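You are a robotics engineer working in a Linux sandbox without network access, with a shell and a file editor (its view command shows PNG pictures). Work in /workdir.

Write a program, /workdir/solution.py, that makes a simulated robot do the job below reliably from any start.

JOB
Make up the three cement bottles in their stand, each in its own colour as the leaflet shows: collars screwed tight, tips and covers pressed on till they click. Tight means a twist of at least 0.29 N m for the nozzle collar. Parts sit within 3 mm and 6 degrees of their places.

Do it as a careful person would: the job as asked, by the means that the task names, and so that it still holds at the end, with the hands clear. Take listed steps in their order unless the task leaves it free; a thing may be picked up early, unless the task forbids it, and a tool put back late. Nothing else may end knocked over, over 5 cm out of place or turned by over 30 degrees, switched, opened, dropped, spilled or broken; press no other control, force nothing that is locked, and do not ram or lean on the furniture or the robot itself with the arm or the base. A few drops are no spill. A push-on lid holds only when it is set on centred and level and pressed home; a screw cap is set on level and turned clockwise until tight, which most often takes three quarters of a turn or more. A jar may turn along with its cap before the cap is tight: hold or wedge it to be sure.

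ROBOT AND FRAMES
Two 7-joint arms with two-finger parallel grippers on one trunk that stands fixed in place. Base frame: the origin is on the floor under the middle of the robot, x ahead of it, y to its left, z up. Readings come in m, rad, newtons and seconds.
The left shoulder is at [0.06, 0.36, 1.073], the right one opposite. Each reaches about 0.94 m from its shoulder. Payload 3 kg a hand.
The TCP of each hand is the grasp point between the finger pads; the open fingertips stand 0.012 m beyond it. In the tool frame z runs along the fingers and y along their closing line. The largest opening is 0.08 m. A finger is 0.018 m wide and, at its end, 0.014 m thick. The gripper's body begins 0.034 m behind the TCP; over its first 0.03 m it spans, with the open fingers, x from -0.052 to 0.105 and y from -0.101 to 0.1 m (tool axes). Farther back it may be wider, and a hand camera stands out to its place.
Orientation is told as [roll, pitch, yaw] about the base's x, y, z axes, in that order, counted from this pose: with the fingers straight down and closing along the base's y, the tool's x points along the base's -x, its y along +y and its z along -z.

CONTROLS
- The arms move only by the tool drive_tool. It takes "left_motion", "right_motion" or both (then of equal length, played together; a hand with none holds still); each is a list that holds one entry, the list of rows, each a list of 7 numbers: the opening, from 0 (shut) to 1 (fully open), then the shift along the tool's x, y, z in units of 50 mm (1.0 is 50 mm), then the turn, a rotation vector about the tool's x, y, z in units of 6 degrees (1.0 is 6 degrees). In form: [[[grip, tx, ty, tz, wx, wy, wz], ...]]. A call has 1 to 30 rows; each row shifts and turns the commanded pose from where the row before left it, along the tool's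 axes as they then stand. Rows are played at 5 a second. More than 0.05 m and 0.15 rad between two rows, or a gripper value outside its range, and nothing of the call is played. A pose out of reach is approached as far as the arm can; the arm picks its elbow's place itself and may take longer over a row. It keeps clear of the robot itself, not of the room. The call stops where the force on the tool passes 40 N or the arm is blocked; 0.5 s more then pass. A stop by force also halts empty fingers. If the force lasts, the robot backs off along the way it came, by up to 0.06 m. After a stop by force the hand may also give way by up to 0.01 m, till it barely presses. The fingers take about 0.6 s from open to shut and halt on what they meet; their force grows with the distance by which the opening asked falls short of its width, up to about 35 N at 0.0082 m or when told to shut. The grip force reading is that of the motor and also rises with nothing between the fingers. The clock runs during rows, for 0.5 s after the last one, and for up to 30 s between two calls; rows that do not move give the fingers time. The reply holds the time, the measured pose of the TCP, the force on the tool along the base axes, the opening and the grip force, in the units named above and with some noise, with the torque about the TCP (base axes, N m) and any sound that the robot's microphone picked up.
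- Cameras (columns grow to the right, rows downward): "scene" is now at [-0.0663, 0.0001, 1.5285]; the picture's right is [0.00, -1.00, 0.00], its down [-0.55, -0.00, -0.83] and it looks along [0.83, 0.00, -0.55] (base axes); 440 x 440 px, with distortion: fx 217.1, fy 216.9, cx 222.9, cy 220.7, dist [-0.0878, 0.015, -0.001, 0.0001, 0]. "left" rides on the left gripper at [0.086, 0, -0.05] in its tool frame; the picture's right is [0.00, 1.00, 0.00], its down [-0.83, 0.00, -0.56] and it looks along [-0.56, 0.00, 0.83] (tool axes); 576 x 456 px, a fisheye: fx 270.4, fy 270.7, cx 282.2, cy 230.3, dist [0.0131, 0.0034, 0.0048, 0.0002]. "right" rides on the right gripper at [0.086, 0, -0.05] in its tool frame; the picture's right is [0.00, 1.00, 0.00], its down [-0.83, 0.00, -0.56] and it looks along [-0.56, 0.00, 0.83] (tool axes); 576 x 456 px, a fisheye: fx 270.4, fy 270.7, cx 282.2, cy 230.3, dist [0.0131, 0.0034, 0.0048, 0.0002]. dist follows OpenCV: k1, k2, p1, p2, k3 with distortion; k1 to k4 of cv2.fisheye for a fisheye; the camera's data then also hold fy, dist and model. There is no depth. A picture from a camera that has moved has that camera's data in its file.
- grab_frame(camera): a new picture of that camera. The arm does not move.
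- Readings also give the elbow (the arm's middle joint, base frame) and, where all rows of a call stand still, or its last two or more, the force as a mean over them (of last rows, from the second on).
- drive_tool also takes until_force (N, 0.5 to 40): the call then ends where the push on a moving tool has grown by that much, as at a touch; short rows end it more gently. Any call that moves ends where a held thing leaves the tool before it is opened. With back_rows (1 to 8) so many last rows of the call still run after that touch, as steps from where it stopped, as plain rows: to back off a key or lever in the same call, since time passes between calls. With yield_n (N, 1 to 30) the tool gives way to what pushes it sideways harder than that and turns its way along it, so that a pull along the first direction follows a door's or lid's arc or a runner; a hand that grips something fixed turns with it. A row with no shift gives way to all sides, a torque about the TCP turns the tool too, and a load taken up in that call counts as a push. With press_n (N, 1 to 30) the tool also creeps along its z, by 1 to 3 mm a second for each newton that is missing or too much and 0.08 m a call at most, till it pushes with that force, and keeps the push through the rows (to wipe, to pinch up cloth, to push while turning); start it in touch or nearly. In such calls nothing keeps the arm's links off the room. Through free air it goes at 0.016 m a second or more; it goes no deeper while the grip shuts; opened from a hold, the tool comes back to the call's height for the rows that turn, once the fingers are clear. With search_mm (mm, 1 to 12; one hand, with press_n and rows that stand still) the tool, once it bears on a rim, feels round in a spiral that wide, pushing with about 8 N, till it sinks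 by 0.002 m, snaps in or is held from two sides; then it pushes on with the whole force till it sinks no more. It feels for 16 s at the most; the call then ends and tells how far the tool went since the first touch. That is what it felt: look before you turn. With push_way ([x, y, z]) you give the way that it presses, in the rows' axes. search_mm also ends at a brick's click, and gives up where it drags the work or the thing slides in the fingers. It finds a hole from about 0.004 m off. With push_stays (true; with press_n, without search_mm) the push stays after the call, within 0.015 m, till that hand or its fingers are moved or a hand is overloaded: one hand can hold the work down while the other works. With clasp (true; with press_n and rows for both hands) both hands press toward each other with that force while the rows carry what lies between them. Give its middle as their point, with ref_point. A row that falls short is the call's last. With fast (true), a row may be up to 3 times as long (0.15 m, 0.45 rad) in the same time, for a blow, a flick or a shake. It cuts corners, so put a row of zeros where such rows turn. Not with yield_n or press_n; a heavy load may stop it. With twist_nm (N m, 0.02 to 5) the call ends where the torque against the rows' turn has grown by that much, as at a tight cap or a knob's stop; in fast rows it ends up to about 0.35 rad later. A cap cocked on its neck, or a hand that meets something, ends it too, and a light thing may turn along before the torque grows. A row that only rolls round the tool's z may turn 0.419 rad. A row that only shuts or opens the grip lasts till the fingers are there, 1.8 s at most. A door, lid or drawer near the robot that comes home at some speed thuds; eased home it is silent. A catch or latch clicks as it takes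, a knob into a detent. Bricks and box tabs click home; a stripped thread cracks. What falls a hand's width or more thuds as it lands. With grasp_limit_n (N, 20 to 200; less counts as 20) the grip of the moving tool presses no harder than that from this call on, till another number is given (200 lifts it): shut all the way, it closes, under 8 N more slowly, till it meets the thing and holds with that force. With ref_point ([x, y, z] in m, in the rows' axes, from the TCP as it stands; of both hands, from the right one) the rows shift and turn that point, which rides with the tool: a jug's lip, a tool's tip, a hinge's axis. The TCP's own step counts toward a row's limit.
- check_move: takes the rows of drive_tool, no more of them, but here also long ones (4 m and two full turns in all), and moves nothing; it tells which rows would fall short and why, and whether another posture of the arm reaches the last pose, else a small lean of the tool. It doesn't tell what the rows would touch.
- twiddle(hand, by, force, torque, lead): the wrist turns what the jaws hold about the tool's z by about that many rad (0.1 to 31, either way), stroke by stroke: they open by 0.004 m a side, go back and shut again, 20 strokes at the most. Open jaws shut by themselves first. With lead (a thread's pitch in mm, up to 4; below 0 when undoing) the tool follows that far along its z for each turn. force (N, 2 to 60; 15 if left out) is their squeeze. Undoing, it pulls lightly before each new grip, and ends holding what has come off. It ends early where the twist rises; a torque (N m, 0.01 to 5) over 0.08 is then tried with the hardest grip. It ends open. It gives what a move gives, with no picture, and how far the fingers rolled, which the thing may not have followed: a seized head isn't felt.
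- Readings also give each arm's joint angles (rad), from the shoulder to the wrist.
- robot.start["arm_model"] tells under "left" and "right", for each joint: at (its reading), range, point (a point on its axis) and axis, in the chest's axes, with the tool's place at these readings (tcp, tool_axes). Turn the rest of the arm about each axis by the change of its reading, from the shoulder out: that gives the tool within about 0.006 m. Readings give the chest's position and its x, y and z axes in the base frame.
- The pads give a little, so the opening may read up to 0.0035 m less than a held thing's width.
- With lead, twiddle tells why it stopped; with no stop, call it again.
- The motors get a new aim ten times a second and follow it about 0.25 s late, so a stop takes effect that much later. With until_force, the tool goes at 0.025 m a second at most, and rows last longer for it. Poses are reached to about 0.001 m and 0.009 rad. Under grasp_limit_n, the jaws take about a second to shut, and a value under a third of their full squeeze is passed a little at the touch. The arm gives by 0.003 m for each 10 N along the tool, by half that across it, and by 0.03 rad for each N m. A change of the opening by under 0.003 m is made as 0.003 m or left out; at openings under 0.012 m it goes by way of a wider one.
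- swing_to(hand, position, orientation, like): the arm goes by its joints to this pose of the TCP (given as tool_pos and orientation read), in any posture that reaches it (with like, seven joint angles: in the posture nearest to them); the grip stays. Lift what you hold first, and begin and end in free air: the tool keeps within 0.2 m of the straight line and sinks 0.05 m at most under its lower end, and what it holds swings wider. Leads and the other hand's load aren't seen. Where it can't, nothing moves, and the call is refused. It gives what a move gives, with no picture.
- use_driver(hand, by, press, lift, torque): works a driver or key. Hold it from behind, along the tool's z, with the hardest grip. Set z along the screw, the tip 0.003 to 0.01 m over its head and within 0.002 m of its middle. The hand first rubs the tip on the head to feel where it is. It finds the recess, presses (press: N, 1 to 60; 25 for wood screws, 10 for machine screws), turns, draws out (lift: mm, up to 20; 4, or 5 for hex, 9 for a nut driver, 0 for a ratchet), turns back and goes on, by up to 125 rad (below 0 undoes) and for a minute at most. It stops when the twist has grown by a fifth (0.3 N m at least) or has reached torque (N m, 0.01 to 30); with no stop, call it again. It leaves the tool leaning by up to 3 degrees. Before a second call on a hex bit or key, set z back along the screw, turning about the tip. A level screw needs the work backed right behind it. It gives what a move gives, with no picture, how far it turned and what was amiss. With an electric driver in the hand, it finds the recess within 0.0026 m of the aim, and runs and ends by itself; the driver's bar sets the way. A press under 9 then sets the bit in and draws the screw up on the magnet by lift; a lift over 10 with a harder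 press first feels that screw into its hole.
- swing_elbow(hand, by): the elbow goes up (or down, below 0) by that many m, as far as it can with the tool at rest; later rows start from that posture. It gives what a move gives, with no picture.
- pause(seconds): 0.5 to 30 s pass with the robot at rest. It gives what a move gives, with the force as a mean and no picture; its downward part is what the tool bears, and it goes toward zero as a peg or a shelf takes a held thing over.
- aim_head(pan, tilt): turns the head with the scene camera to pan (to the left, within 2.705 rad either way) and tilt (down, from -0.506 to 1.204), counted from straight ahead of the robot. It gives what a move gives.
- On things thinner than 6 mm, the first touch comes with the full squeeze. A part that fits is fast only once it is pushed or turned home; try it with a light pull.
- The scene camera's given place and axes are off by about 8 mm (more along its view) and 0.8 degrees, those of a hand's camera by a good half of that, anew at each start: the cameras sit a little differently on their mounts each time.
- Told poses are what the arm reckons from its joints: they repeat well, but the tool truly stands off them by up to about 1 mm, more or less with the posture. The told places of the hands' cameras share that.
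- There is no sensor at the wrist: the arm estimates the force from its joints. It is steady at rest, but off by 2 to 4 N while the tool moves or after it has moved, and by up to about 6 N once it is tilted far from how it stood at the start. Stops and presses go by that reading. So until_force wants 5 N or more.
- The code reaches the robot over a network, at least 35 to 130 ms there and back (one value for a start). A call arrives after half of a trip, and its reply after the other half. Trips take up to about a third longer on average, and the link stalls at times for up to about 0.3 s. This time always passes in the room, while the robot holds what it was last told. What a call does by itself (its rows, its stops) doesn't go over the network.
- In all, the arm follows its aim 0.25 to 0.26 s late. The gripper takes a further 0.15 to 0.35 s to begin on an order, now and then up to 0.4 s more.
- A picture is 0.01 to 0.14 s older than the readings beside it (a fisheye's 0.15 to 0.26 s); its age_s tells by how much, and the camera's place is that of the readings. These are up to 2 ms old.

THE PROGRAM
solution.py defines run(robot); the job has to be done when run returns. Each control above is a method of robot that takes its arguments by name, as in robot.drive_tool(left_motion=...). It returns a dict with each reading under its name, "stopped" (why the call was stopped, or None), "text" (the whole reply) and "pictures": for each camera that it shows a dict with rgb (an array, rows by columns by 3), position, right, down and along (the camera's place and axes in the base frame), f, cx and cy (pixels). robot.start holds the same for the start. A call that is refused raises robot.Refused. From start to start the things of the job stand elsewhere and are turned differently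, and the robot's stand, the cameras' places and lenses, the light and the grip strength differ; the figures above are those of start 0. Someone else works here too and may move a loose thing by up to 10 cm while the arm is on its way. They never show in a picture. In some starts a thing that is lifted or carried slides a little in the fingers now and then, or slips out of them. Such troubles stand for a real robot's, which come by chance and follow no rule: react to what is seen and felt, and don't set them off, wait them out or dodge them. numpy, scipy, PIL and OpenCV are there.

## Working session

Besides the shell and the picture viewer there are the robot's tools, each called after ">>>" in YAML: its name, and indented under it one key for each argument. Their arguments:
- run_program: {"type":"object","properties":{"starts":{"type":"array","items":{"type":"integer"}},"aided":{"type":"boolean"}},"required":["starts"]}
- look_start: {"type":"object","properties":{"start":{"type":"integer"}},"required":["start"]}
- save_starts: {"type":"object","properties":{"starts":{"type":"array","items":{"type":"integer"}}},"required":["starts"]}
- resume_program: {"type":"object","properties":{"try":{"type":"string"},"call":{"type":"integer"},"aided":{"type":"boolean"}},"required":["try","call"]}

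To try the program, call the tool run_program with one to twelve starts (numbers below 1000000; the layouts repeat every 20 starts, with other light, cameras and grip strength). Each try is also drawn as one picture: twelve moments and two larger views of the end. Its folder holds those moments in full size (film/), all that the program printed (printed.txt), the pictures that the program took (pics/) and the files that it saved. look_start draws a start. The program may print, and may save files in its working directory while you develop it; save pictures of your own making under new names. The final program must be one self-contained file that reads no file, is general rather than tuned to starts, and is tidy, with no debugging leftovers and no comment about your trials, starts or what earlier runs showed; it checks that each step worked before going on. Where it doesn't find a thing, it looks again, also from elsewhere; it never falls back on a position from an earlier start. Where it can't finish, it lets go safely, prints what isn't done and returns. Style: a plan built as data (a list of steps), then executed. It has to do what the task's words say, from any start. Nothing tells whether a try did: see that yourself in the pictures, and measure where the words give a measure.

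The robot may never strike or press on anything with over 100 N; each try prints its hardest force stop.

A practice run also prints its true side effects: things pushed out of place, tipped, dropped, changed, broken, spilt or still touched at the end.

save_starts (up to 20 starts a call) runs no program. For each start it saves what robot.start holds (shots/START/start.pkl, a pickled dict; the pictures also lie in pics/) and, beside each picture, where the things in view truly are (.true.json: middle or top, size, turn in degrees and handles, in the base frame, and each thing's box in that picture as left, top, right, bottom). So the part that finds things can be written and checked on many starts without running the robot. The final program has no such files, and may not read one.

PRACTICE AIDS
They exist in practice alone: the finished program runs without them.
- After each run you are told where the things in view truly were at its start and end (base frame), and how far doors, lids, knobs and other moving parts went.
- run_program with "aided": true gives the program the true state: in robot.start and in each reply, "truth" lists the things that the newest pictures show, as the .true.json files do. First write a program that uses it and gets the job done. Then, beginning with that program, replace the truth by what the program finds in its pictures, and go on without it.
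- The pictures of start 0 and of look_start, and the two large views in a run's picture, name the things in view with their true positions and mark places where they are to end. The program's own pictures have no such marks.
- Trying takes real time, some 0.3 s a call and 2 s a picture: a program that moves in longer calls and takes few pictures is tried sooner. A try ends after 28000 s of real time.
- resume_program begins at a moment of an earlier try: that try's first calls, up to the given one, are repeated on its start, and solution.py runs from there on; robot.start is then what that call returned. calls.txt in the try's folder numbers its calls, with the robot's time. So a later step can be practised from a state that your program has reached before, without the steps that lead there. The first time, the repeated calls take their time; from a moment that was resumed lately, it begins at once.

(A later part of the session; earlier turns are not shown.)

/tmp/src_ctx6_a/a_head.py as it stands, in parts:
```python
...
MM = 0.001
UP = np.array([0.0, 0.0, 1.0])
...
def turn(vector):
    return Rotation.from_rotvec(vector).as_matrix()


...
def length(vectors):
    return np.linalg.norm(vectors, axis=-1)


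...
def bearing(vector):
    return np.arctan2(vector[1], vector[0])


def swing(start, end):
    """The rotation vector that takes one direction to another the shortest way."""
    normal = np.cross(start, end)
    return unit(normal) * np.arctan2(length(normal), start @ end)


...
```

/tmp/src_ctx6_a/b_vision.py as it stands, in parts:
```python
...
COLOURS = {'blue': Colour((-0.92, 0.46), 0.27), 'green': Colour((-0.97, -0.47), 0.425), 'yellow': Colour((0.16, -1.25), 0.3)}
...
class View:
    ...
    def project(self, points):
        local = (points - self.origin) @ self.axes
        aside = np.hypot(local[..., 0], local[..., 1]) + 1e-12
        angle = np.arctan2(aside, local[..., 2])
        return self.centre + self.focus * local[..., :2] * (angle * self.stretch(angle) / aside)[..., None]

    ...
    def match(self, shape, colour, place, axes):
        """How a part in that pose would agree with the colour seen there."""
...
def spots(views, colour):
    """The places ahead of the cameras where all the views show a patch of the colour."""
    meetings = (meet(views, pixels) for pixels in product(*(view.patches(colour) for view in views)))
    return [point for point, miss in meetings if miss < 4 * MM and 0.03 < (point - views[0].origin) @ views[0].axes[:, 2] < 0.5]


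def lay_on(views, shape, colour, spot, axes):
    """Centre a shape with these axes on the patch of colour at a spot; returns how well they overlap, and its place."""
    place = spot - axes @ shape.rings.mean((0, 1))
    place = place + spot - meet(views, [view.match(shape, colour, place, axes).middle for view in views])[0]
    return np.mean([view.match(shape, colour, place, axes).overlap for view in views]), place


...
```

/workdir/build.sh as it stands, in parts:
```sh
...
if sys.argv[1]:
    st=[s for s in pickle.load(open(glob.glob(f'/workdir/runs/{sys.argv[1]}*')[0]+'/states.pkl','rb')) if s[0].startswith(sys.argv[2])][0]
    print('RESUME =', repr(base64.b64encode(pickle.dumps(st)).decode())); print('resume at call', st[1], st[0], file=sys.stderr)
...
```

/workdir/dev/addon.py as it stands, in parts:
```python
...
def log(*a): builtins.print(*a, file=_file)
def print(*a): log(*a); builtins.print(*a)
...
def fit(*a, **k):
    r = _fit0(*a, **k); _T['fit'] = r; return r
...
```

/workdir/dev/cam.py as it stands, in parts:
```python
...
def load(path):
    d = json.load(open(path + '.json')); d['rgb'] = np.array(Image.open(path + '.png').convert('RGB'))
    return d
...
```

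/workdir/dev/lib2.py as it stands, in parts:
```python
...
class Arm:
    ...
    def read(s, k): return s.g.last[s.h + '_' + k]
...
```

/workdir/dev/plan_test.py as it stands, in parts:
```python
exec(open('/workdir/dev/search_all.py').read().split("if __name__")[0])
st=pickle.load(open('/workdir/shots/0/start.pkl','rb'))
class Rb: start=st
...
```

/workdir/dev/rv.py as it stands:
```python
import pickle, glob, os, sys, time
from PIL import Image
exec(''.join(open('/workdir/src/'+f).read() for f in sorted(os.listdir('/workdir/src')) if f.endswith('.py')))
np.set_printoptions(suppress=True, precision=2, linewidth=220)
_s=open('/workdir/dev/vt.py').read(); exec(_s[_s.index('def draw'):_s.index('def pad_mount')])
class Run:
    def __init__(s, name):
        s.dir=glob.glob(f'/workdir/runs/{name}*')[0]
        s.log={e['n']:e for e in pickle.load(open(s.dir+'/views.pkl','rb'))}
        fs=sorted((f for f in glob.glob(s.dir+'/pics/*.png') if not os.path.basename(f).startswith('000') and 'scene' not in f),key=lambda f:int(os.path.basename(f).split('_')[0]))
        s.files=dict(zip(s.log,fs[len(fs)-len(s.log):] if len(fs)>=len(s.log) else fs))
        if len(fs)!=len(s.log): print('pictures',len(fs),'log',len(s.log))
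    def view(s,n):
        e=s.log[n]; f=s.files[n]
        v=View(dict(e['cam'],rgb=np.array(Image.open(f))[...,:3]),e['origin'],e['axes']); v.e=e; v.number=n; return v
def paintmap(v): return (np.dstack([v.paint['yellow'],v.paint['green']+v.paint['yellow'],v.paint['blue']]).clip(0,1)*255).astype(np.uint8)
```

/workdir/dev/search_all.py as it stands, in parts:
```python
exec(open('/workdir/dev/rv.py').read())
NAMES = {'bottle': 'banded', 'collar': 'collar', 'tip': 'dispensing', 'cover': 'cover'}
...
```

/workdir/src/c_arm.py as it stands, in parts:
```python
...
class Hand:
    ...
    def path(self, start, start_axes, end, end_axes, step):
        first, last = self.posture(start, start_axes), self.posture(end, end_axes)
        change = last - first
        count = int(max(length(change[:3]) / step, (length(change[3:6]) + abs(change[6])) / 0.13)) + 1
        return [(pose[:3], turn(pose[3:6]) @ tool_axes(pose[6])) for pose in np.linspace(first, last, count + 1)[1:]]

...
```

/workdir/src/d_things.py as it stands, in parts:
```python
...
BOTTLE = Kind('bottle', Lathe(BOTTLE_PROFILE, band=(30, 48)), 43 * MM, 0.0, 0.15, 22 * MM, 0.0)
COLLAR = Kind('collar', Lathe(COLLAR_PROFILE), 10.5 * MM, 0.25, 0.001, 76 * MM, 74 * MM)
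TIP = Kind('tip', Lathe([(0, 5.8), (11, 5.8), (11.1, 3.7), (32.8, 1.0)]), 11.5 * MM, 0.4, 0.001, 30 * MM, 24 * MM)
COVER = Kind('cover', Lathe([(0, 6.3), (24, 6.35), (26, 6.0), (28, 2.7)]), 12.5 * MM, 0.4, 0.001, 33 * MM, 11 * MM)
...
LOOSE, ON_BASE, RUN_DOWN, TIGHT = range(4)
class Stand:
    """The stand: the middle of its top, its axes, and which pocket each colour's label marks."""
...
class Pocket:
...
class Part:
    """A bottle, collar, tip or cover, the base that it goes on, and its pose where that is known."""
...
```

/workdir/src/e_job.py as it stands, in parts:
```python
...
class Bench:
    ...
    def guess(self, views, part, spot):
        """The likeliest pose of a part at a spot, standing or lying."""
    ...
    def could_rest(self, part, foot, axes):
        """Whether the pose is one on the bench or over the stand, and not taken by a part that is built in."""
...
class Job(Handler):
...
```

```bash
cd /workdir && cat runs/036_start0/trace.txt | sed -n '6,$p' | cut -c1-170 | sed -e 's/ w [0-9.]*//' -e 's/right rows//'; cat dev/kin.py | head -40
```

```text
#14 left rows 2 at [520, 360, 966] yaw 0 lean [0, 0] q [0.04, -0.1, -0.04, 2.49, -0.0, 0.76, 0.0] elbow [0.11, 0.36, 1.4] F [-0.5 -0.4  2.8] 
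#15  1 at [520, -360, 1000] yaw 0 lean [0, 0] q [-0.03, -0.17, 0.03, 2.46, 0.01, 0.85, -0.0] elbow [0.09, -0.36, 1.4] F [ 0.1 -1.6  0.1] 
AT [ 0.8 -0.2  0.8] 90
#16  16 at [725, -242, 1000] yaw 90 lean [23, 0] q [-0.07, 0.44, 0.18, 1.68, 0.38, 1.02, -1.68] elbow [0.27, -0.36, 1.32] F [-1.3 -2.4  0.4] 
#17  8 at [725, -242, 819] yaw 90 lean [23, 0] q [-0.07, 0.73, 0.2, 1.72, 0.4, 0.71, -1.8] elbow [0.33, -0.36, 1.25] F [ 0.3 -2.2  0.8] 
#18  3 at [774, -243, 818] yaw 90 lean [23, 0] q [-0.05, 0.87, 0.18, 1.46, 0.35, 0.83, -1.75] elbow [0.35, -0.36, 1.22] F [ 1.1 -0.4  1.3] 
AT [0.8 0.1 0.8] 30
#19  3 at [775, -242, 868] yaw 90 lean [23, 0] q [-0.06, 0.78, 0.18, 1.48, 0.34, 0.89, -1.72] elbow [0.34, -0.36, 1.24] F [ 0.  -0.5 -1.3] 
#20  16 at [736, 148, 868] yaw 30 lean [11, -20] q [0.81, 1.07, -0.25, 1.07, 0.24, 0.63, 0.04] elbow [0.29, -0.15, 1.16] F [ 1.5 -1.6  0.8] 
#21  2 at [761, 104, 868] yaw 30 lean [12, -20] q [0.76, 1.04, -0.26, 1.12, 0.3, 0.61, -0.07] elbow [0.3, -0.16, 1.16] F [ 1.1 -1.4  1. ] 
AT [ 0.7 -0.3  0.8] 90
#22  12 at [655, -292, 868] yaw 90 lean [23, 0] q [-0.17, 0.46, 0.22, 2.03, 0.49, 0.71, -1.92] elbow [0.27, -0.38, 1.32] F [-0.5 -1.2  1.5] 
#23  3 at [655, -293, 818] yaw 90 lean [23, 0] q [-0.17, 0.56, 0.23, 2.02, 0.5, 0.62, -1.96] elbow [0.3, -0.38, 1.3] F [ 2.1 -0.8  2.2] 
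#24  2 at [704, -293, 818] yaw 90 lean [23, 0] q [-0.12, 0.67, 0.17, 1.81, 0.46, 0.72, -1.92] elbow [0.32, -0.38, 1.27] F [-0.7 -1.5  1.1] 
AT [0.8 0.1 0.8] 60
#25  3 at [704, -293, 868] yaw 90 lean [23, 0] q [-0.13, 0.57, 0.17, 1.83, 0.44, 0.79, -1.88] elbow [0.3, -0.38, 1.29] F [ 0.2 -1.7  0.5] 
#26  18 at [729, 136, 868] yaw 60 lean [20, -12] q [0.63, 1.01, -0.01, 1.14, 0.28, 0.65, -0.62] elbow [0.31, -0.18, 1.17] F [ 1.9 -0.3 -0.3] 
#27  2 at [772, 111, 868] yaw 60 lean [20, -11] q [0.56, 1.13, -0.0, 0.91, 0.27, 0.76, -0.65] elbow [0.33, -0.19, 1.13] F [ 1.4 -1.5  0. ] 
AT [ 0.7 -0.3  0.8] 90
#28  13 at [654, -293, 868] yaw 90 lean [23, 0] q [-0.14, 0.45, 0.19, 2.03, 0.49, 0.71, -1.93] elbow [0.27, -0.38, 1.32] F [-1.6 -0.2 -0.4] 
#29  2 at [655, -293, 818] yaw 90 lean [23, 0] q [-0.15, 0.56, 0.21, 2.01, 0.51, 0.63, -1.97] elbow [0.3, -0.38, 1.3] F [-1.  -2.   2.2] 
#30  2 at [705, -292, 818] yaw 90 lean [23, 0] q [-0.13, 0.68, 0.18, 1.81, 0.45, 0.71, -1.91] elbow [0.32, -0.38, 1.27] F [-0.4 -2.1  1.4] 
#31  0 at [705, -293, 818] yaw 90 lean [23, 0] q [-0.13, 0.67, 0.18, 1.81, 0.45, 0.71, -1.91] elbow [0.32, -0.38, 1.27] F [-0.2 -2.5  1. ] 
AT [ 0.7 -0.3  0.8] 90
#32  2 at [654, -293, 819] yaw 90 lean [23, 0] q [-0.16, 0.56, 0.22, 2.02, 0.5, 0.62, -1.96] elbow [0.3, -0.38, 1.3] F [ 2.2 -2.4  1.4] 
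#33  3 at [705, -293, 819] yaw 90 lean [23, 0] q [-0.11, 0.67, 0.16, 1.8, 0.46, 0.72, -1.91] elbow [0.32, -0.38, 1.27] F [-0.8 -1.9  0. ] 
#34  8 at [706, -293, 965] yaw 90 lean [23, 0] q [-0.13, 0.42, 0.16, 1.8, 0.41, 0.96, -1.79] elbow [0.26, -0.37, 1.33] F [ 0.5 -2.7  1. ] 
#35  16 at [520, -360, 966] yaw -0 lean [0, 0] q [-0.01, -0.11, 0.01, 2.49, 0.01, 0.76, -0.0] elbow [0.11, -0.36, 1.4] F [ 2.4 -0.7 -0.3] 
AT [0.6 0.1 0.8] -30
#36  14 at [642, 80, 966] yaw -30 lean [-12, -20] q [0.59, 0.61, 0.17, 1.51, -0.58, 0.98, 1.57] elbow [0.26, -0.21, 1.29] F [-0.8 -2.4  1.8] 
#37  7 at [640, 81, 800] yaw -30 lean [-11, -20] q [0.64, 0.88, 0.08, 1.49, -0.67, 0.74, 1.71] elbow [0.29, -0.18, 1.21] F [-0.7 -2.9 -0.9] 
#38  2 at [617, 37, 799] yaw -30 lean [-11, -20] q [0.62, 0.75, 0.05, 1.73, -0.72, 0.63, 1.77] elbow [0.28, -0.2, 1.25] F [0.2 1.  0.6] 
AT [0.8 0.1 0.8] 30
#39  4 at [616, 38, 869] yaw -30 lean [-11, -20] q [0.6, 0.62, 0.09, 1.76, -0.66, 0.72, 1.69] elbow [0.26, -0.21, 1.28] F [ 0.7 -0.2 -1.8] 
#40  12 at [736, 148, 869] yaw 30 lean [11, -20] q [0.4, 1.1, 0.41, 1.05, -0.59, 0.69, 0.4] elbow [0.34, -0.2, 1.15] F [ 0.3 -2.6  0.5] 
#41  2 at [761, 105, 868] yaw 30 lean [12, -20] q [0.3, 1.09, 0.46, 1.09, -0.62, 0.67, 0.35] elbow [0.35, -0.23, 1.15] F [ 1.5 -1.7 -0.3] 
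AT [ 0.7 -0.3  0.8] 90
#42  12 at [692, -143, 869] yaw 69 lean [19, -7] q [-0.5, 0.78, 0.84, 1.9, -0.49, 0.52, -0.67] elbow [0.32, -0.43, 1.26] F [ 0.6 -0.4  1.6] stopped in ro
#43  5 at [692, -144, 904] yaw 69 lean [19, -7] q [-0.54, 0.73, 0.89, 1.91, -0.45, 0.58, -0.68] elbow [0.31, -0.43, 1.27] F [-0.3  0.1  0.3] 
import numpy as np, pickle
from scipy.spatial.transform import Rotation as Rot
R0 = np.diag([-1.0, 1.0, -1.0])
def ori(yaw, tilt=0.0): return Rot.from_euler('xyz', [0, tilt, yaw]).as_matrix() @ R0
class Chain:
    def __init__(s, start, h):
        m = start['arm_model'][h]
        C = np.array(start['chest axes']).T; o = np.array(start['chest position'])
        s.at = np.array(m['at']); s.lo, s.hi = np.array(m['range']).T
        s.pt = np.array(m['point']) @ C.T + o; s.ax = np.array(m['axis']) @ C.T
        s.ax /= np.linalg.norm(s.ax, axis=1)[:, None]
        s.tcp = C @ m['tcp'] + o; s.R = C @ np.array(m['tool_axes']).T
    def fk(s, q):
        R = np.eye(3); t = np.zeros(3); P = []; A = []
        for i in range(7):
            P.append(R @ s.pt[i] + t); A.append(R @ s.ax[i])
            Q = Rot.from_rotvec(s.ax[i] * (q[i] - s.at[i])).as_matrix()
            t = t + R @ (s.pt[i] - Q @ s.pt[i]); R = R @ Q
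        return R @ s.tcp + t, R @ s.R, np.array(P), np.array(A)
    def jac(s, q):
        p, R, P, A = s.fk(q)
        return np.vstack([np.cross(A, p - P).T, A.T])
    def ik(s, p, R, q):
        q = np.array(q, float)
        for i in range(150):
            a, B, P, A = s.fk(q)
            e = np.r_[p - a, 0.3 * Rot.from_matrix(R @ B.T).as_rotvec()]
            if np.linalg.norm(e) < 1e-4: return q
            J = np.vstack([np.cross(A, a - P).T, 0.3 * A.T])
            d = J.T @ np.linalg.solve(J @ J.T + 1e-4 * np.eye(6), e)
            q = np.clip(q + d * min(1, 0.3 / np.abs(d).max()), s.lo + 0.03, s.hi - 0.03)
        return None
```

```bash
cd /workdir && cat > dev/job0.py <<'E'
exec(open('/workdir/dev/rv.py').read())
class FakeRobot:
    class Refused(Exception): pass
    def __init__(s): s.start=pickle.load(open('/workdir/shots/0/start.pkl','rb'))
def load_job(r, call):
    st=[s for s in pickle.load(open(r.dir+'/states.pkl','rb')) if s[1]<=call][-1]; S=st[2]
    job=Job(FakeRobot())
    job.stand=Stand(S['stand']['top'],0.0); job.stand.__dict__.update(S['stand'])
    for colour in COLOURS:
        base=Pocket(job.stand,colour)
        for kind in (BOTTLE,COLLAR,TIP,COVER):
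            base=job.parts[kind.name,colour]=Part(kind,colour,base); base.__dict__.update(S['parts'][kind.name,colour])
    job.racks,job.resting_places=S['racks'],S['rest']
    return job
def pair(r,n):
    ks=list(r.log); i=ks.index(n); return [r.view(ks[i-1]),r.view(n)]
E
python3 - <<'E'
exec(open('/workdir/dev/job0.py').read())
r=Run('033_start0'); job=load_job(r,283); part=job.parts['tip','blue']
for n in (283,326,395):
    views=pair(r,n)
    for s in spots(views,'blue'):
        if length(s[:2]-[0.637,0.056])<0.03:
            print(n,'spot',s*1000, 'board',job.board)
            res=[]
            for axes in Part.POSES:
                share,foot=lay_on(views,part.shape,'blue',s,axes)
                res.append((round(share,2),round(np.degrees(bearing(axes[:,2]))),job.could_rest(part,foot,axes),np.round(foot*1000).tolist()))
            print(sorted(res)[::-1][:5])
            for p in job.parts.values():
                if p.colour=='blue' and p.state==LOOSE: print(p, job.guess(views,p,s).share)
views=pair(r,283)
ims=[]
for v in views:
    px=v.project(np.array([0.637,0.056,0.734])).astype(int); print(px)
    sl=np.s_[max(px[1]-50,0):px[1]+50,max(px[0]-50,0):px[0]+50]
    ims.append(np.vstack([v.rgb[sl].astype(np.uint8),paintmap(v)[sl]]))
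Image.fromarray(np.hstack(ims)).resize((800,800)).save('/tmp/a.png')
E
```

```text
283 spot [641.65  54.67 733.45] board 0.7260763376288926
[(np.float32(0.67), 160, np.True_, [652.0, 51.0, 733.0]), (np.float32(0.64), 140, np.True_, [651.0, 48.0, 732.0]), (np.float32(0.57), -20, np.True_, [632.0, 58.0, 734.0]), (np.float32(0.55), -40, np.True_, [632.0, 61.0, 736.0]), (np.float32(0.47), 0, np.True_, [632.0, 55.0, 733.0])]
blue tip 0.6674103736877912
blue cover 0.7473375201225753
326 spot [640.47  54.8  733.67] board 0.7260763376288926
[(np.float32(0.69), 160, np.True_, [652.0, 51.0, 733.0]), (np.float32(0.65), 140, np.True_, [650.0, 48.0, 732.0]), (np.float32(0.53), -40, np.True_, [631.0, 62.0, 734.0]), (np.float32(0.52), -20, np.True_, [629.0, 58.0, 736.0]), (np.float32(0.48), 0, np.True_, [629.0, 54.0, 735.0])]
blue tip 0.693089783191728
blue cover 0.7306188344955915
395 spot [647.91  49.94 734.01] board 0.7260763376288926
[(np.float32(0.85), 0, np.True_, [648.0, 50.0, 727.0]), (np.float32(0.69), 180, np.True_, [656.0, 50.0, 734.0]), (np.float32(0.68), 160, np.True_, [655.0, 47.0, 734.0]), (np.float32(0.66), 140, np.True_, [654.0, 45.0, 734.0]), (np.float32(0.65), 120, np.True_, [652.0, 43.0, 734.0])]
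blue tip 0.875781683921814
blue cover 0.8296893835068221
[252 252]
[327 252]
```

View /tmp/a.png

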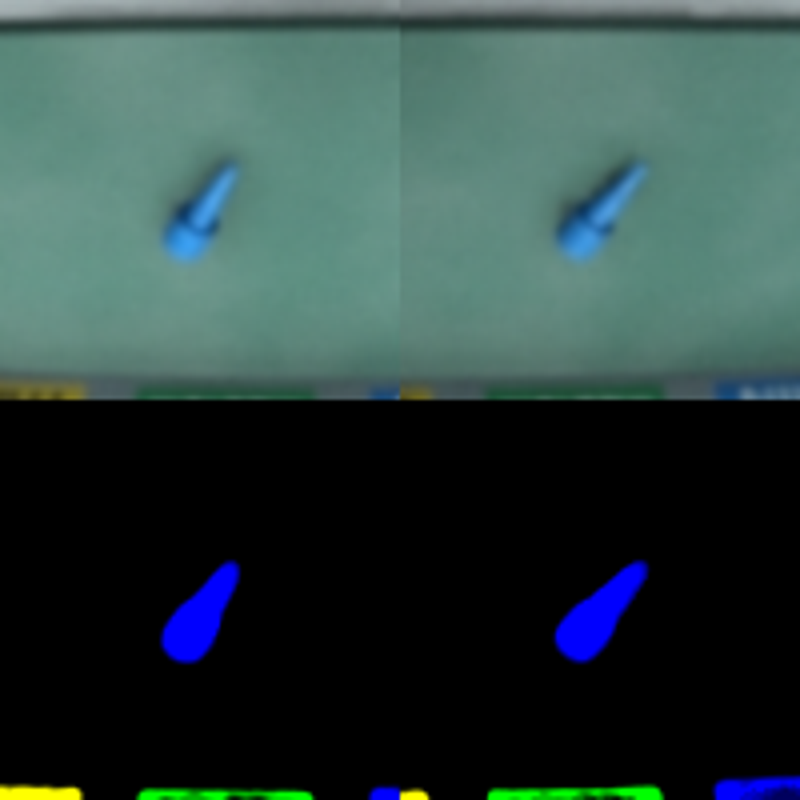

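```bash
cd /workdir && cat > dev/misgrip.py <<'E'
exec(open('/workdir/dev/job0.py').read())
import re
for name in sys.argv[1:]:
  for d in sorted(glob.glob(f'/workdir/runs/{name}*')):
    if not os.path.exists(d+'/views.pkl'): continue
    r=Run(os.path.basename(d)+'/../'+os.path.basename(d)) if False else None
    r=Run.__new__(Run); r.dir=d
    r.log={e['n']:e for e in pickle.load(open(d+'/views.pkl','rb'))}
    fs=sorted((f for f in glob.glob(d+'/pics/*.png') if not os.path.basename(f).startswith('000') and 'scene' not in f),key=lambda f:int(os.path.basename(f).split('_')[0]))
    r.files=dict(zip(r.log,fs[len(fs)-len(r.log):]))
    txt=open(d+'/log.txt' if os.path.exists(d+'/log.txt') else d+'/printed.txt').read()
    for m in re.finditer(r'#(\d+) load (\w+) .*prior err (\[[^]]*\]) tilt [\d.]+/(\d+)',txt):
        n=int(m[1]); e=r.log[n]
        if not e['load']: continue
        colour,kind=e['load'][0].split()
        if kind=='bottle': continue
        shape={'tip':TIP,'cover':COVER,'collar':COLLAR}[kind].shape
        v=r.view(n); known=e['place']+e['tool']@e['load'][1]; ka=e['tool']@e['load'][2]
        frame=turn(UP*bearing(e['tool'][:,1]))
        f0,a0,m0=fit([v],[shape],colour,known,ka,[0.5*MM,0.02*MM,3*MM,0.001,0.05,0.05],frame)
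        f1,a1,m1=fit([v],[shape],colour,known,ka,[0.5*MM,4*MM,3*MM,0.2,0.1,0.05],frame)
        mid=lambda f,a:f+a[:,2]*shape.height/2
        print(os.path.basename(d)[4:],n,kind,'true',m[3],m[4],f'| m0 {m0:.2f} m1 {m1:.2f} d',((mid(f1,a1)-mid(known,ka))@frame*1000).round(1),'rot',np.degrees(swing(ka[:,2],a1[:,2])@frame).round(0)[:2], f'iou {v.match(shape,colour,f0,a0).overlap:.2f} {v.match(shape,colour,f1,a1).overlap:.2f}')
E
python3 dev/misgrip.py 033; python3 dev/misgrip.py 030_start1 > /tmp/mg.txt; wc -l /tmp/mg.txt; grep -v collar /tmp/mg.txt | awk 'NR%3==0' | head -50
```

```text
start0 108 collar true [ 0.3  0.3 -2.5] 2 | m0 0.68 m1 0.70 d [-0.1  0.8  1.8] rot [ 1. -2.] iou 0.94 0.93
start0 474 tip true [-0.8  0.6 -2.1] 2 | m0 0.73 m1 0.73 d [-0.4  0.6  1.8] rot [-0. -2.] iou 0.87 0.87
start0 568 cover true [-0.1  1.2 -0.8] 0 | m0 0.76 m1 0.77 d [0.  0.2 0.4] rot [ 0. -0.] iou 0.95 0.94
start1 130 collar true [ 0.7  1.1 -1.3] 1 | m0 0.72 m1 0.78 d [0.1 1.6 0.8] rot [-1.  1.] iou 0.92 0.93
start1 293 tip true [-6.5  0.8 -0.5] 13 | m0 0.65 m1 0.71 d [-0.8 -6.6  0.3] rot [-10.  -5.] iou 0.85 0.94
start2 111 collar true [ 0.1 -0.4 -0.7] 2 | m0 0.70 m1 0.71 d [-0.3  0.1  1.4] rot [-1. -2.] iou 0.93 0.92
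start2 277 tip true [ 0.9 -0.7  0.4] 2 | m0 0.72 m1 0.70 d [ 0.1 -0.4  0.4] rot [2. 1.] iou 0.93 0.93
start2 454 cover true [ 0.3 -0.9  0.9] 0 | m0 0.69 m1 0.68 d [ 0.1 -0.6 -0.5] rot [0. 1.] iou 0.91 0.92
start3 120 collar true [ 0.6  0.6 -2.7] 4 | m0 0.69 m1 0.74 d [-0.6  1.3  2.5] rot [-1. -3.] iou 0.91 0.92
start3 286 tip true [ 0.8 -0.1 -1.1] 1 | m0 0.78 m1 0.75 d [0.2 1.  1.8] rot [-0.  1.] iou 0.94 0.92
start3 624 cover true [ 0.1 -0.9 -1. ] 0 | m0 0.78 m1 0.77 d [-0.  -0.4  0.7] rot [ 1. -0.] iou 0.93 0.93
316 /tmp/mg.txt
start10 901 tip true [ 0.6  0.3 -0.3] 1 | m0 0.71 m1 0.66 d [-0.1 -2.6 -1.1] rot [12. -1.] iou 0.90 0.92
start10 962 tip true [ 0.1  0.  -1.3] 0 | m0 0.46 m1 0.47 d [0.1 0.1 0.5] rot [0. 0.] iou 0.67 0.67
start10 1017 tip true [ 0.2  0.5 -0.9] 0 | m0 0.49 m1 0.51 d [ 0.1 -0.8 -0. ] rot [ 1. -0.] iou 0.68 0.69
start10 1041 tip true [-0.6 -0.1 -0.4] 1 | m0 0.54 m1 0.53 d [ 0.1  1.4 -1.7] rot [-2. -0.] iou 0.82 0.81
start10 1095 cover true [ 0.1 -0.3  0. ] 1 | m0 0.72 m1 0.72 d [ 0.1 -0.2  0.3] rot [0. 0.] iou 0.92 0.92
start10 1152 cover true [-0.2 -0.1 -1.1] 1 | m0 0.52 m1 0.51 d [ 0.  -0.6  0.4] rot [ 0. -0.] iou 0.89 0.90
start10 1207 cover true [ 4.5  0.5 -1.2] 2 | m0 0.49 m1 0.65 d [0.3 3.5 1.3] rot [-2.  0.] iou 0.92 0.93
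start11 878 tip true [-0.2  0.3 -1.6] 1 | m0 0.40 m1 0.39 d [ 0.  -0.5  0.5] rot [ 2. -0.] iou 0.67 0.67
start11 932 tip true [ 0.3  1.2 -1.8] 1 | m0 0.23 m1 0.25 d [-1.2 -1.8 -0.1] rot [ 1. -5.] iou 0.49 0.50
start11 1000 tip true [-0.   0.4 -1.2] 2 | m0 0.72 m1 0.71 d [-0.   0.5  0.3] rot [ 2. -0.] iou 0.80 0.79
start11 1019 tip true [ 1.5  1.3 -1.7] 1 | m0 0.65 m1 0.65 d [ 0.  0. -0.] rot [ 0. -0.] iou 0.74 0.74
start11 1042 tip true [ 2.8  2.  -1.7] 1 | m0 0.59 m1 0.60 d [0.  0.6 0.1] rot [0. 0.] iou 0.76 0.75
start11 1066 tip true [ 6.2  5.2 -3.8] 2 | m0 0.52 m1 0.62 d [-0.5  1.7  0.7] rot [ 5. -2.] iou 0.78 0.79
start11 1336 cover true [ 0.1  0.8 -0.8] 0 | m0 0.28 m1 0.28 d [0.1 0.3 0.3] rot [0. 0.] iou 0.64 0.64
start12 835 tip true [-0.1 -0.4 -0.7] 0 | m0 0.49 m1 0.47 d [ 0.3  2.5 -0.8] rot [0. 1.] iou 0.81 0.77
start12 887 tip true [ 0.  -0.6 -0.1] 0 | m0 0.55 m1 0.56 d [0.2 0.5 0.2] rot [-1.  0.] iou 0.79 0.79
start12 946 tip true [ 0.3 -0.2 -0.2] 0 | m0 0.55 m1 0.54 d [0.2 0.2 0.1] rot [-1.  0.] iou 0.70 0.70
start12 1000 cover true [ 0.6 -0.3 -0.4] 1 | m0 0.49 m1 0.47 d [ 0.1 -0.2  0.7] rot [2. 1.] iou 0.88 0.87
start12 1059 cover true [ 0.1  0.7 -0.8] 0 | m0 0.43 m1 0.42 d [0.1 0.2 0.1] rot [-1. -0.] iou 0.85 0.85
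start12 1117 cover true [-0.2 -1.   0. ] 0 | m0 0.53 m1 0.58 d [ 0.1 -0.4 -0.2] rot [-2. -0.] iou 0.90 0.91
start13 873 tip true [-0.2 -0.3 -0.5] 0 | m0 0.61 m1 0.60 d [-0.2 -0.4  0.3] rot [-0. -0.] iou 0.80 0.81
start13 943 tip true [0.1 0.4 1.1] 0 | m0 0.29 m1 0.36 d [-0.3 -4.2 -1.9] rot [ 6. -1.] iou 0.55 0.60
start13 995 tip true [-0.  -0.4  0.3] 0 | m0 0.63 m1 0.64 d [-0.2  0.1  0.2] rot [-1. -0.] iou 0.80 0.80
start13 1052 cover true [0.5 0.1 0.2] 0 | m0 0.54 m1 0.51 d [-0.2 -0.6 -0. ] rot [-1.  1.] iou 0.85 0.86
start13 1111 cover true [ 0.4 -0.5 -0.1] 0 | m0 0.41 m1 0.42 d [-0.1  0.3  0.6] rot [-0.  0.] iou 0.75 0.75
start13 1168 cover true [ 0.1 -0.3 -0.2] 0 | m0 0.66 m1 0.63 d [-0.2 -1.  -0.2] rot [-1.  0.] iou 0.89 0.91
start13 1189 cover true [ 7.6  1.4 -1.2] 1 | m0 0.64 m1 0.64 d [-0.1  0.   0.1] rot [-1. -0.] iou 0.90 0.90
start13 1341 cover true [ 7.4  1.5 -1.7] 3 | m0 0.54 m1 0.49 d [-0.5 -1.3 -0.1] rot [ 1. -1.] iou 0.91 0.91
start13 1466 cover true [ 7.7  2.1 -1.9] 3 | m0 0.63 m1 0.67 d [-0.2 -1.   0.1] rot [-1. -0.] iou 0.88 0.89
start13 1662 cover true [ 9.   2.  -2.5] 4 | m0 0.58 m1 0.53 d [-0.2 -0.2  0. ] rot [-1.  0.] iou 0.89 0.90
start14 851 tip true [ 0.3 -0.4 -0.7] 1 | m0 0.71 m1 0.74 d [ 0.  -0.1  0.6] rot [-1.  0.] iou 0.89 0.89
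start14 906 tip true [ 0.2 -0.2 -0.2] 1 | m0 0.61 m1 0.60 d [ 0.1 -0.1  0.6] rot [1. 0.] iou 0.83 0.83
start14 958 tip true [0.7 0.3 0.2] 0 | m0 0.72 m1 0.73 d [ 0.   0.5 -0. ] rot [-1.  0.] iou 0.88 0.88
start14 979 tip true [ 0.4 -0.2  0.1] 0 | m0 0.67 m1 0.66 d [ 0.  -0.1 -0. ] rot [-1.  0.] iou 0.84 0.85
start14 1033 cover true [ 0.1 -0.4  0.9] 1 | m0 0.65 m1 0.74 d [ 0.  -0.7 -0.2] rot [-0.  0.] iou 0.91 0.92
start14 1087 cover true [0.3 0.4 0.1] 0 | m0 0.51 m1 0.50 d [ 0.1 -0.3  0.2] rot [0. 0.] iou 0.89 0.90
start14 1146 cover true [ 3.2  1.9 -1.4] 1 | m0 0.54 m1 0.58 d [ 0.  -2.7 -0.6] rot [ 3. -0.] iou 0.93 0.90
start14 1226 cover true [ 6.2  3.  -1.4] 1 | m0 0.67 m1 0.64 d [-0.  -0.7 -0. ] rot [-0.  0.] iou 0.91 0.90
start14 1355 cover true [ 6.1  3.2 -1.8] 1 | m0 0.54 m1 0.54 d [-0.1 -0.2  0.1] rot [1. 1.] iou 0.90 0.90
start14 1436 cover true [ 6.7  3.  -1.2] 1 | m0 0.59 m1 0.57 d [-0.  -0.2  0.1] rot [0. 1.] iou 0.90 0.90
start15 840 tip true [-0.  -0.4  0.4] 0 | m0 0.49 m1 0.37 d [ 0.1  0.2 -1.7] rot [1. 0.] iou 0.73 0.73
start15 897 tip true [ 0.   0.2 -0.5] 0 | m0 0.29 m1 0.30 d [ 0.  -1.2  0.3] rot [-0.  0.] iou 0.62 0.64
start15 952 tip true [ 0.2 -0.6  0.3] 0 | m0 0.42 m1 0.40 d [ 0.  -2.1 -0.5] rot [0. 0.] iou 0.63 0.66
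start15 1005 cover true [ 0.7  0.4 -0.8] 0 | m0 0.53 m1 0.55 d [ 0.1 -0.5  0.5] rot [-1.  1.] iou 0.87 0.88
start15 1064 cover true [ 0.2 -0.1 -0.3] 0 | m0 0.44 m1 0.40 d [ 0.2 -0.5  0.4] rot [1. 0.] iou 0.82 0.83
start15 1116 cover true [-0.2 -0.  -0.2] 1 | m0 0.61 m1 0.63 d [ 0.1 -0.7 -0.3] rot [-1.  0.] iou 0.90 0.91
start16 839 tip true [ 0.   0.8 -1.2] 1 | m0 0.39 m1 0.46 d [-0.  -3.  -0.6] rot [10.  0.] iou 0.78 0.83
start16 862 tip true [-1.2 -0.2 -1.6] 1 | m0 0.53 m1 0.55 d [0.  1.  0.2] rot [-3. -0.] iou 0.83 0.81
start16 915 tip true [ 0.3 -0.3 -0.9] 0 | m0 0.44 m1 0.41 d [ 0.  -0.8  0.4] rot [-0.  0.] iou 0.74 0.75
start16 969 tip true [-0.4 -0.3  0.2] 2 | m0 0.58 m1 0.54 d [ 0.  -0.1 -0. ] rot [ 2. -0.] iou 0.81 0.82
```

```bash
cd /workdir && grep -h -A1 "took a twist" runs/030*/printed.txt | grep bottle | cut -c1-130 | awk '{print $4, $(NF-13), $(NF-12),$(NF-11),$(NF-10),$(NF-9),$(NF-8)}' | head -40; grep -h -A1 "took a twist" runs/030*/printed.txt | grep bottle | head -3
```

```text
ok moved 0.9 m 0.53 sh 0.78
ok 1.3 m 0.52 sh 0.79 err
ok 1.2 m 0.53 sh 0.80 err
ok moved 1.4 m 0.54 sh 0.74
ok moved 0.5 m 0.51 sh 0.74
ok moved 0.3 m 0.49 sh 0.73
ok moved 0.9 m 0.55 sh 0.80
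ok moved 0.4 m 0.51 sh 0.81
ok m 0.51 sh 0.81 err [
ok moved 1.2 m 0.52 sh 0.72
ok 1.4 m 0.50 sh 0.72 err
ok 0.4 m 0.46 sh 0.71 err
ok moved 1.0 m 0.53 sh 0.81
ok moved 0.6 m 0.50 sh 0.82
ok moved 1.8 m 0.56 sh 0.84
ok moved 1.2 m 0.58 sh 0.78
ok 0.8 m 0.53 sh 0.78 err
ok moved 1.0 m 0.47 sh 0.77
ok 0.9 m 0.51 sh 0.80 err
ok moved 0.4 m 0.49 sh 0.77
ok moved 0.9 m 0.46 sh 0.77
ok moved 1.9 m 0.53 sh 0.76
ok moved 2.6 m 0.52 sh 0.77
ok moved 0.8 m 0.53 sh 0.80
ok moved 1.4 m 0.57 sh 0.80
ok 0.7 m 0.55 sh 0.80 err
ok 0.9 m 0.50 sh 0.77 err
ok moved 0.8 m 0.59 sh 0.80
ok moved 1.4 m 0.59 sh 0.78
ok moved 1.2 m 0.55 sh 0.77
ok 1.5 m 0.58 sh 0.82 err
ok m 0.50 sh 0.81 err [
ok 1.1 m 0.51 sh 0.83 err
ok moved 1.1 m 0.56 sh 0.76
ok moved 1.3 m 0.54 sh 0.81
ok 0.3 m 0.61 sh 0.88 err
   #693 blue bottle ok [757.2 130.5 734.8] moved 0.9 m 0.53 sh 0.78 err [-0.5  0.3  0.8] tilt 1.0/0 yaw -96.0
   #762 green bottle ok [757.   55.6 734.3] moved 1.3 m 0.52 sh 0.79 err [ 0.3 -0.5  0.3] tilt 1.1/0 yaw -76.0
   #829 yellow bottle ok [758.1 -19.8 734.5] moved 1.2 m 0.53 sh 0.80 err [ 0.4 -0.   0.5] tilt 1.1/0 yaw -129.0
```

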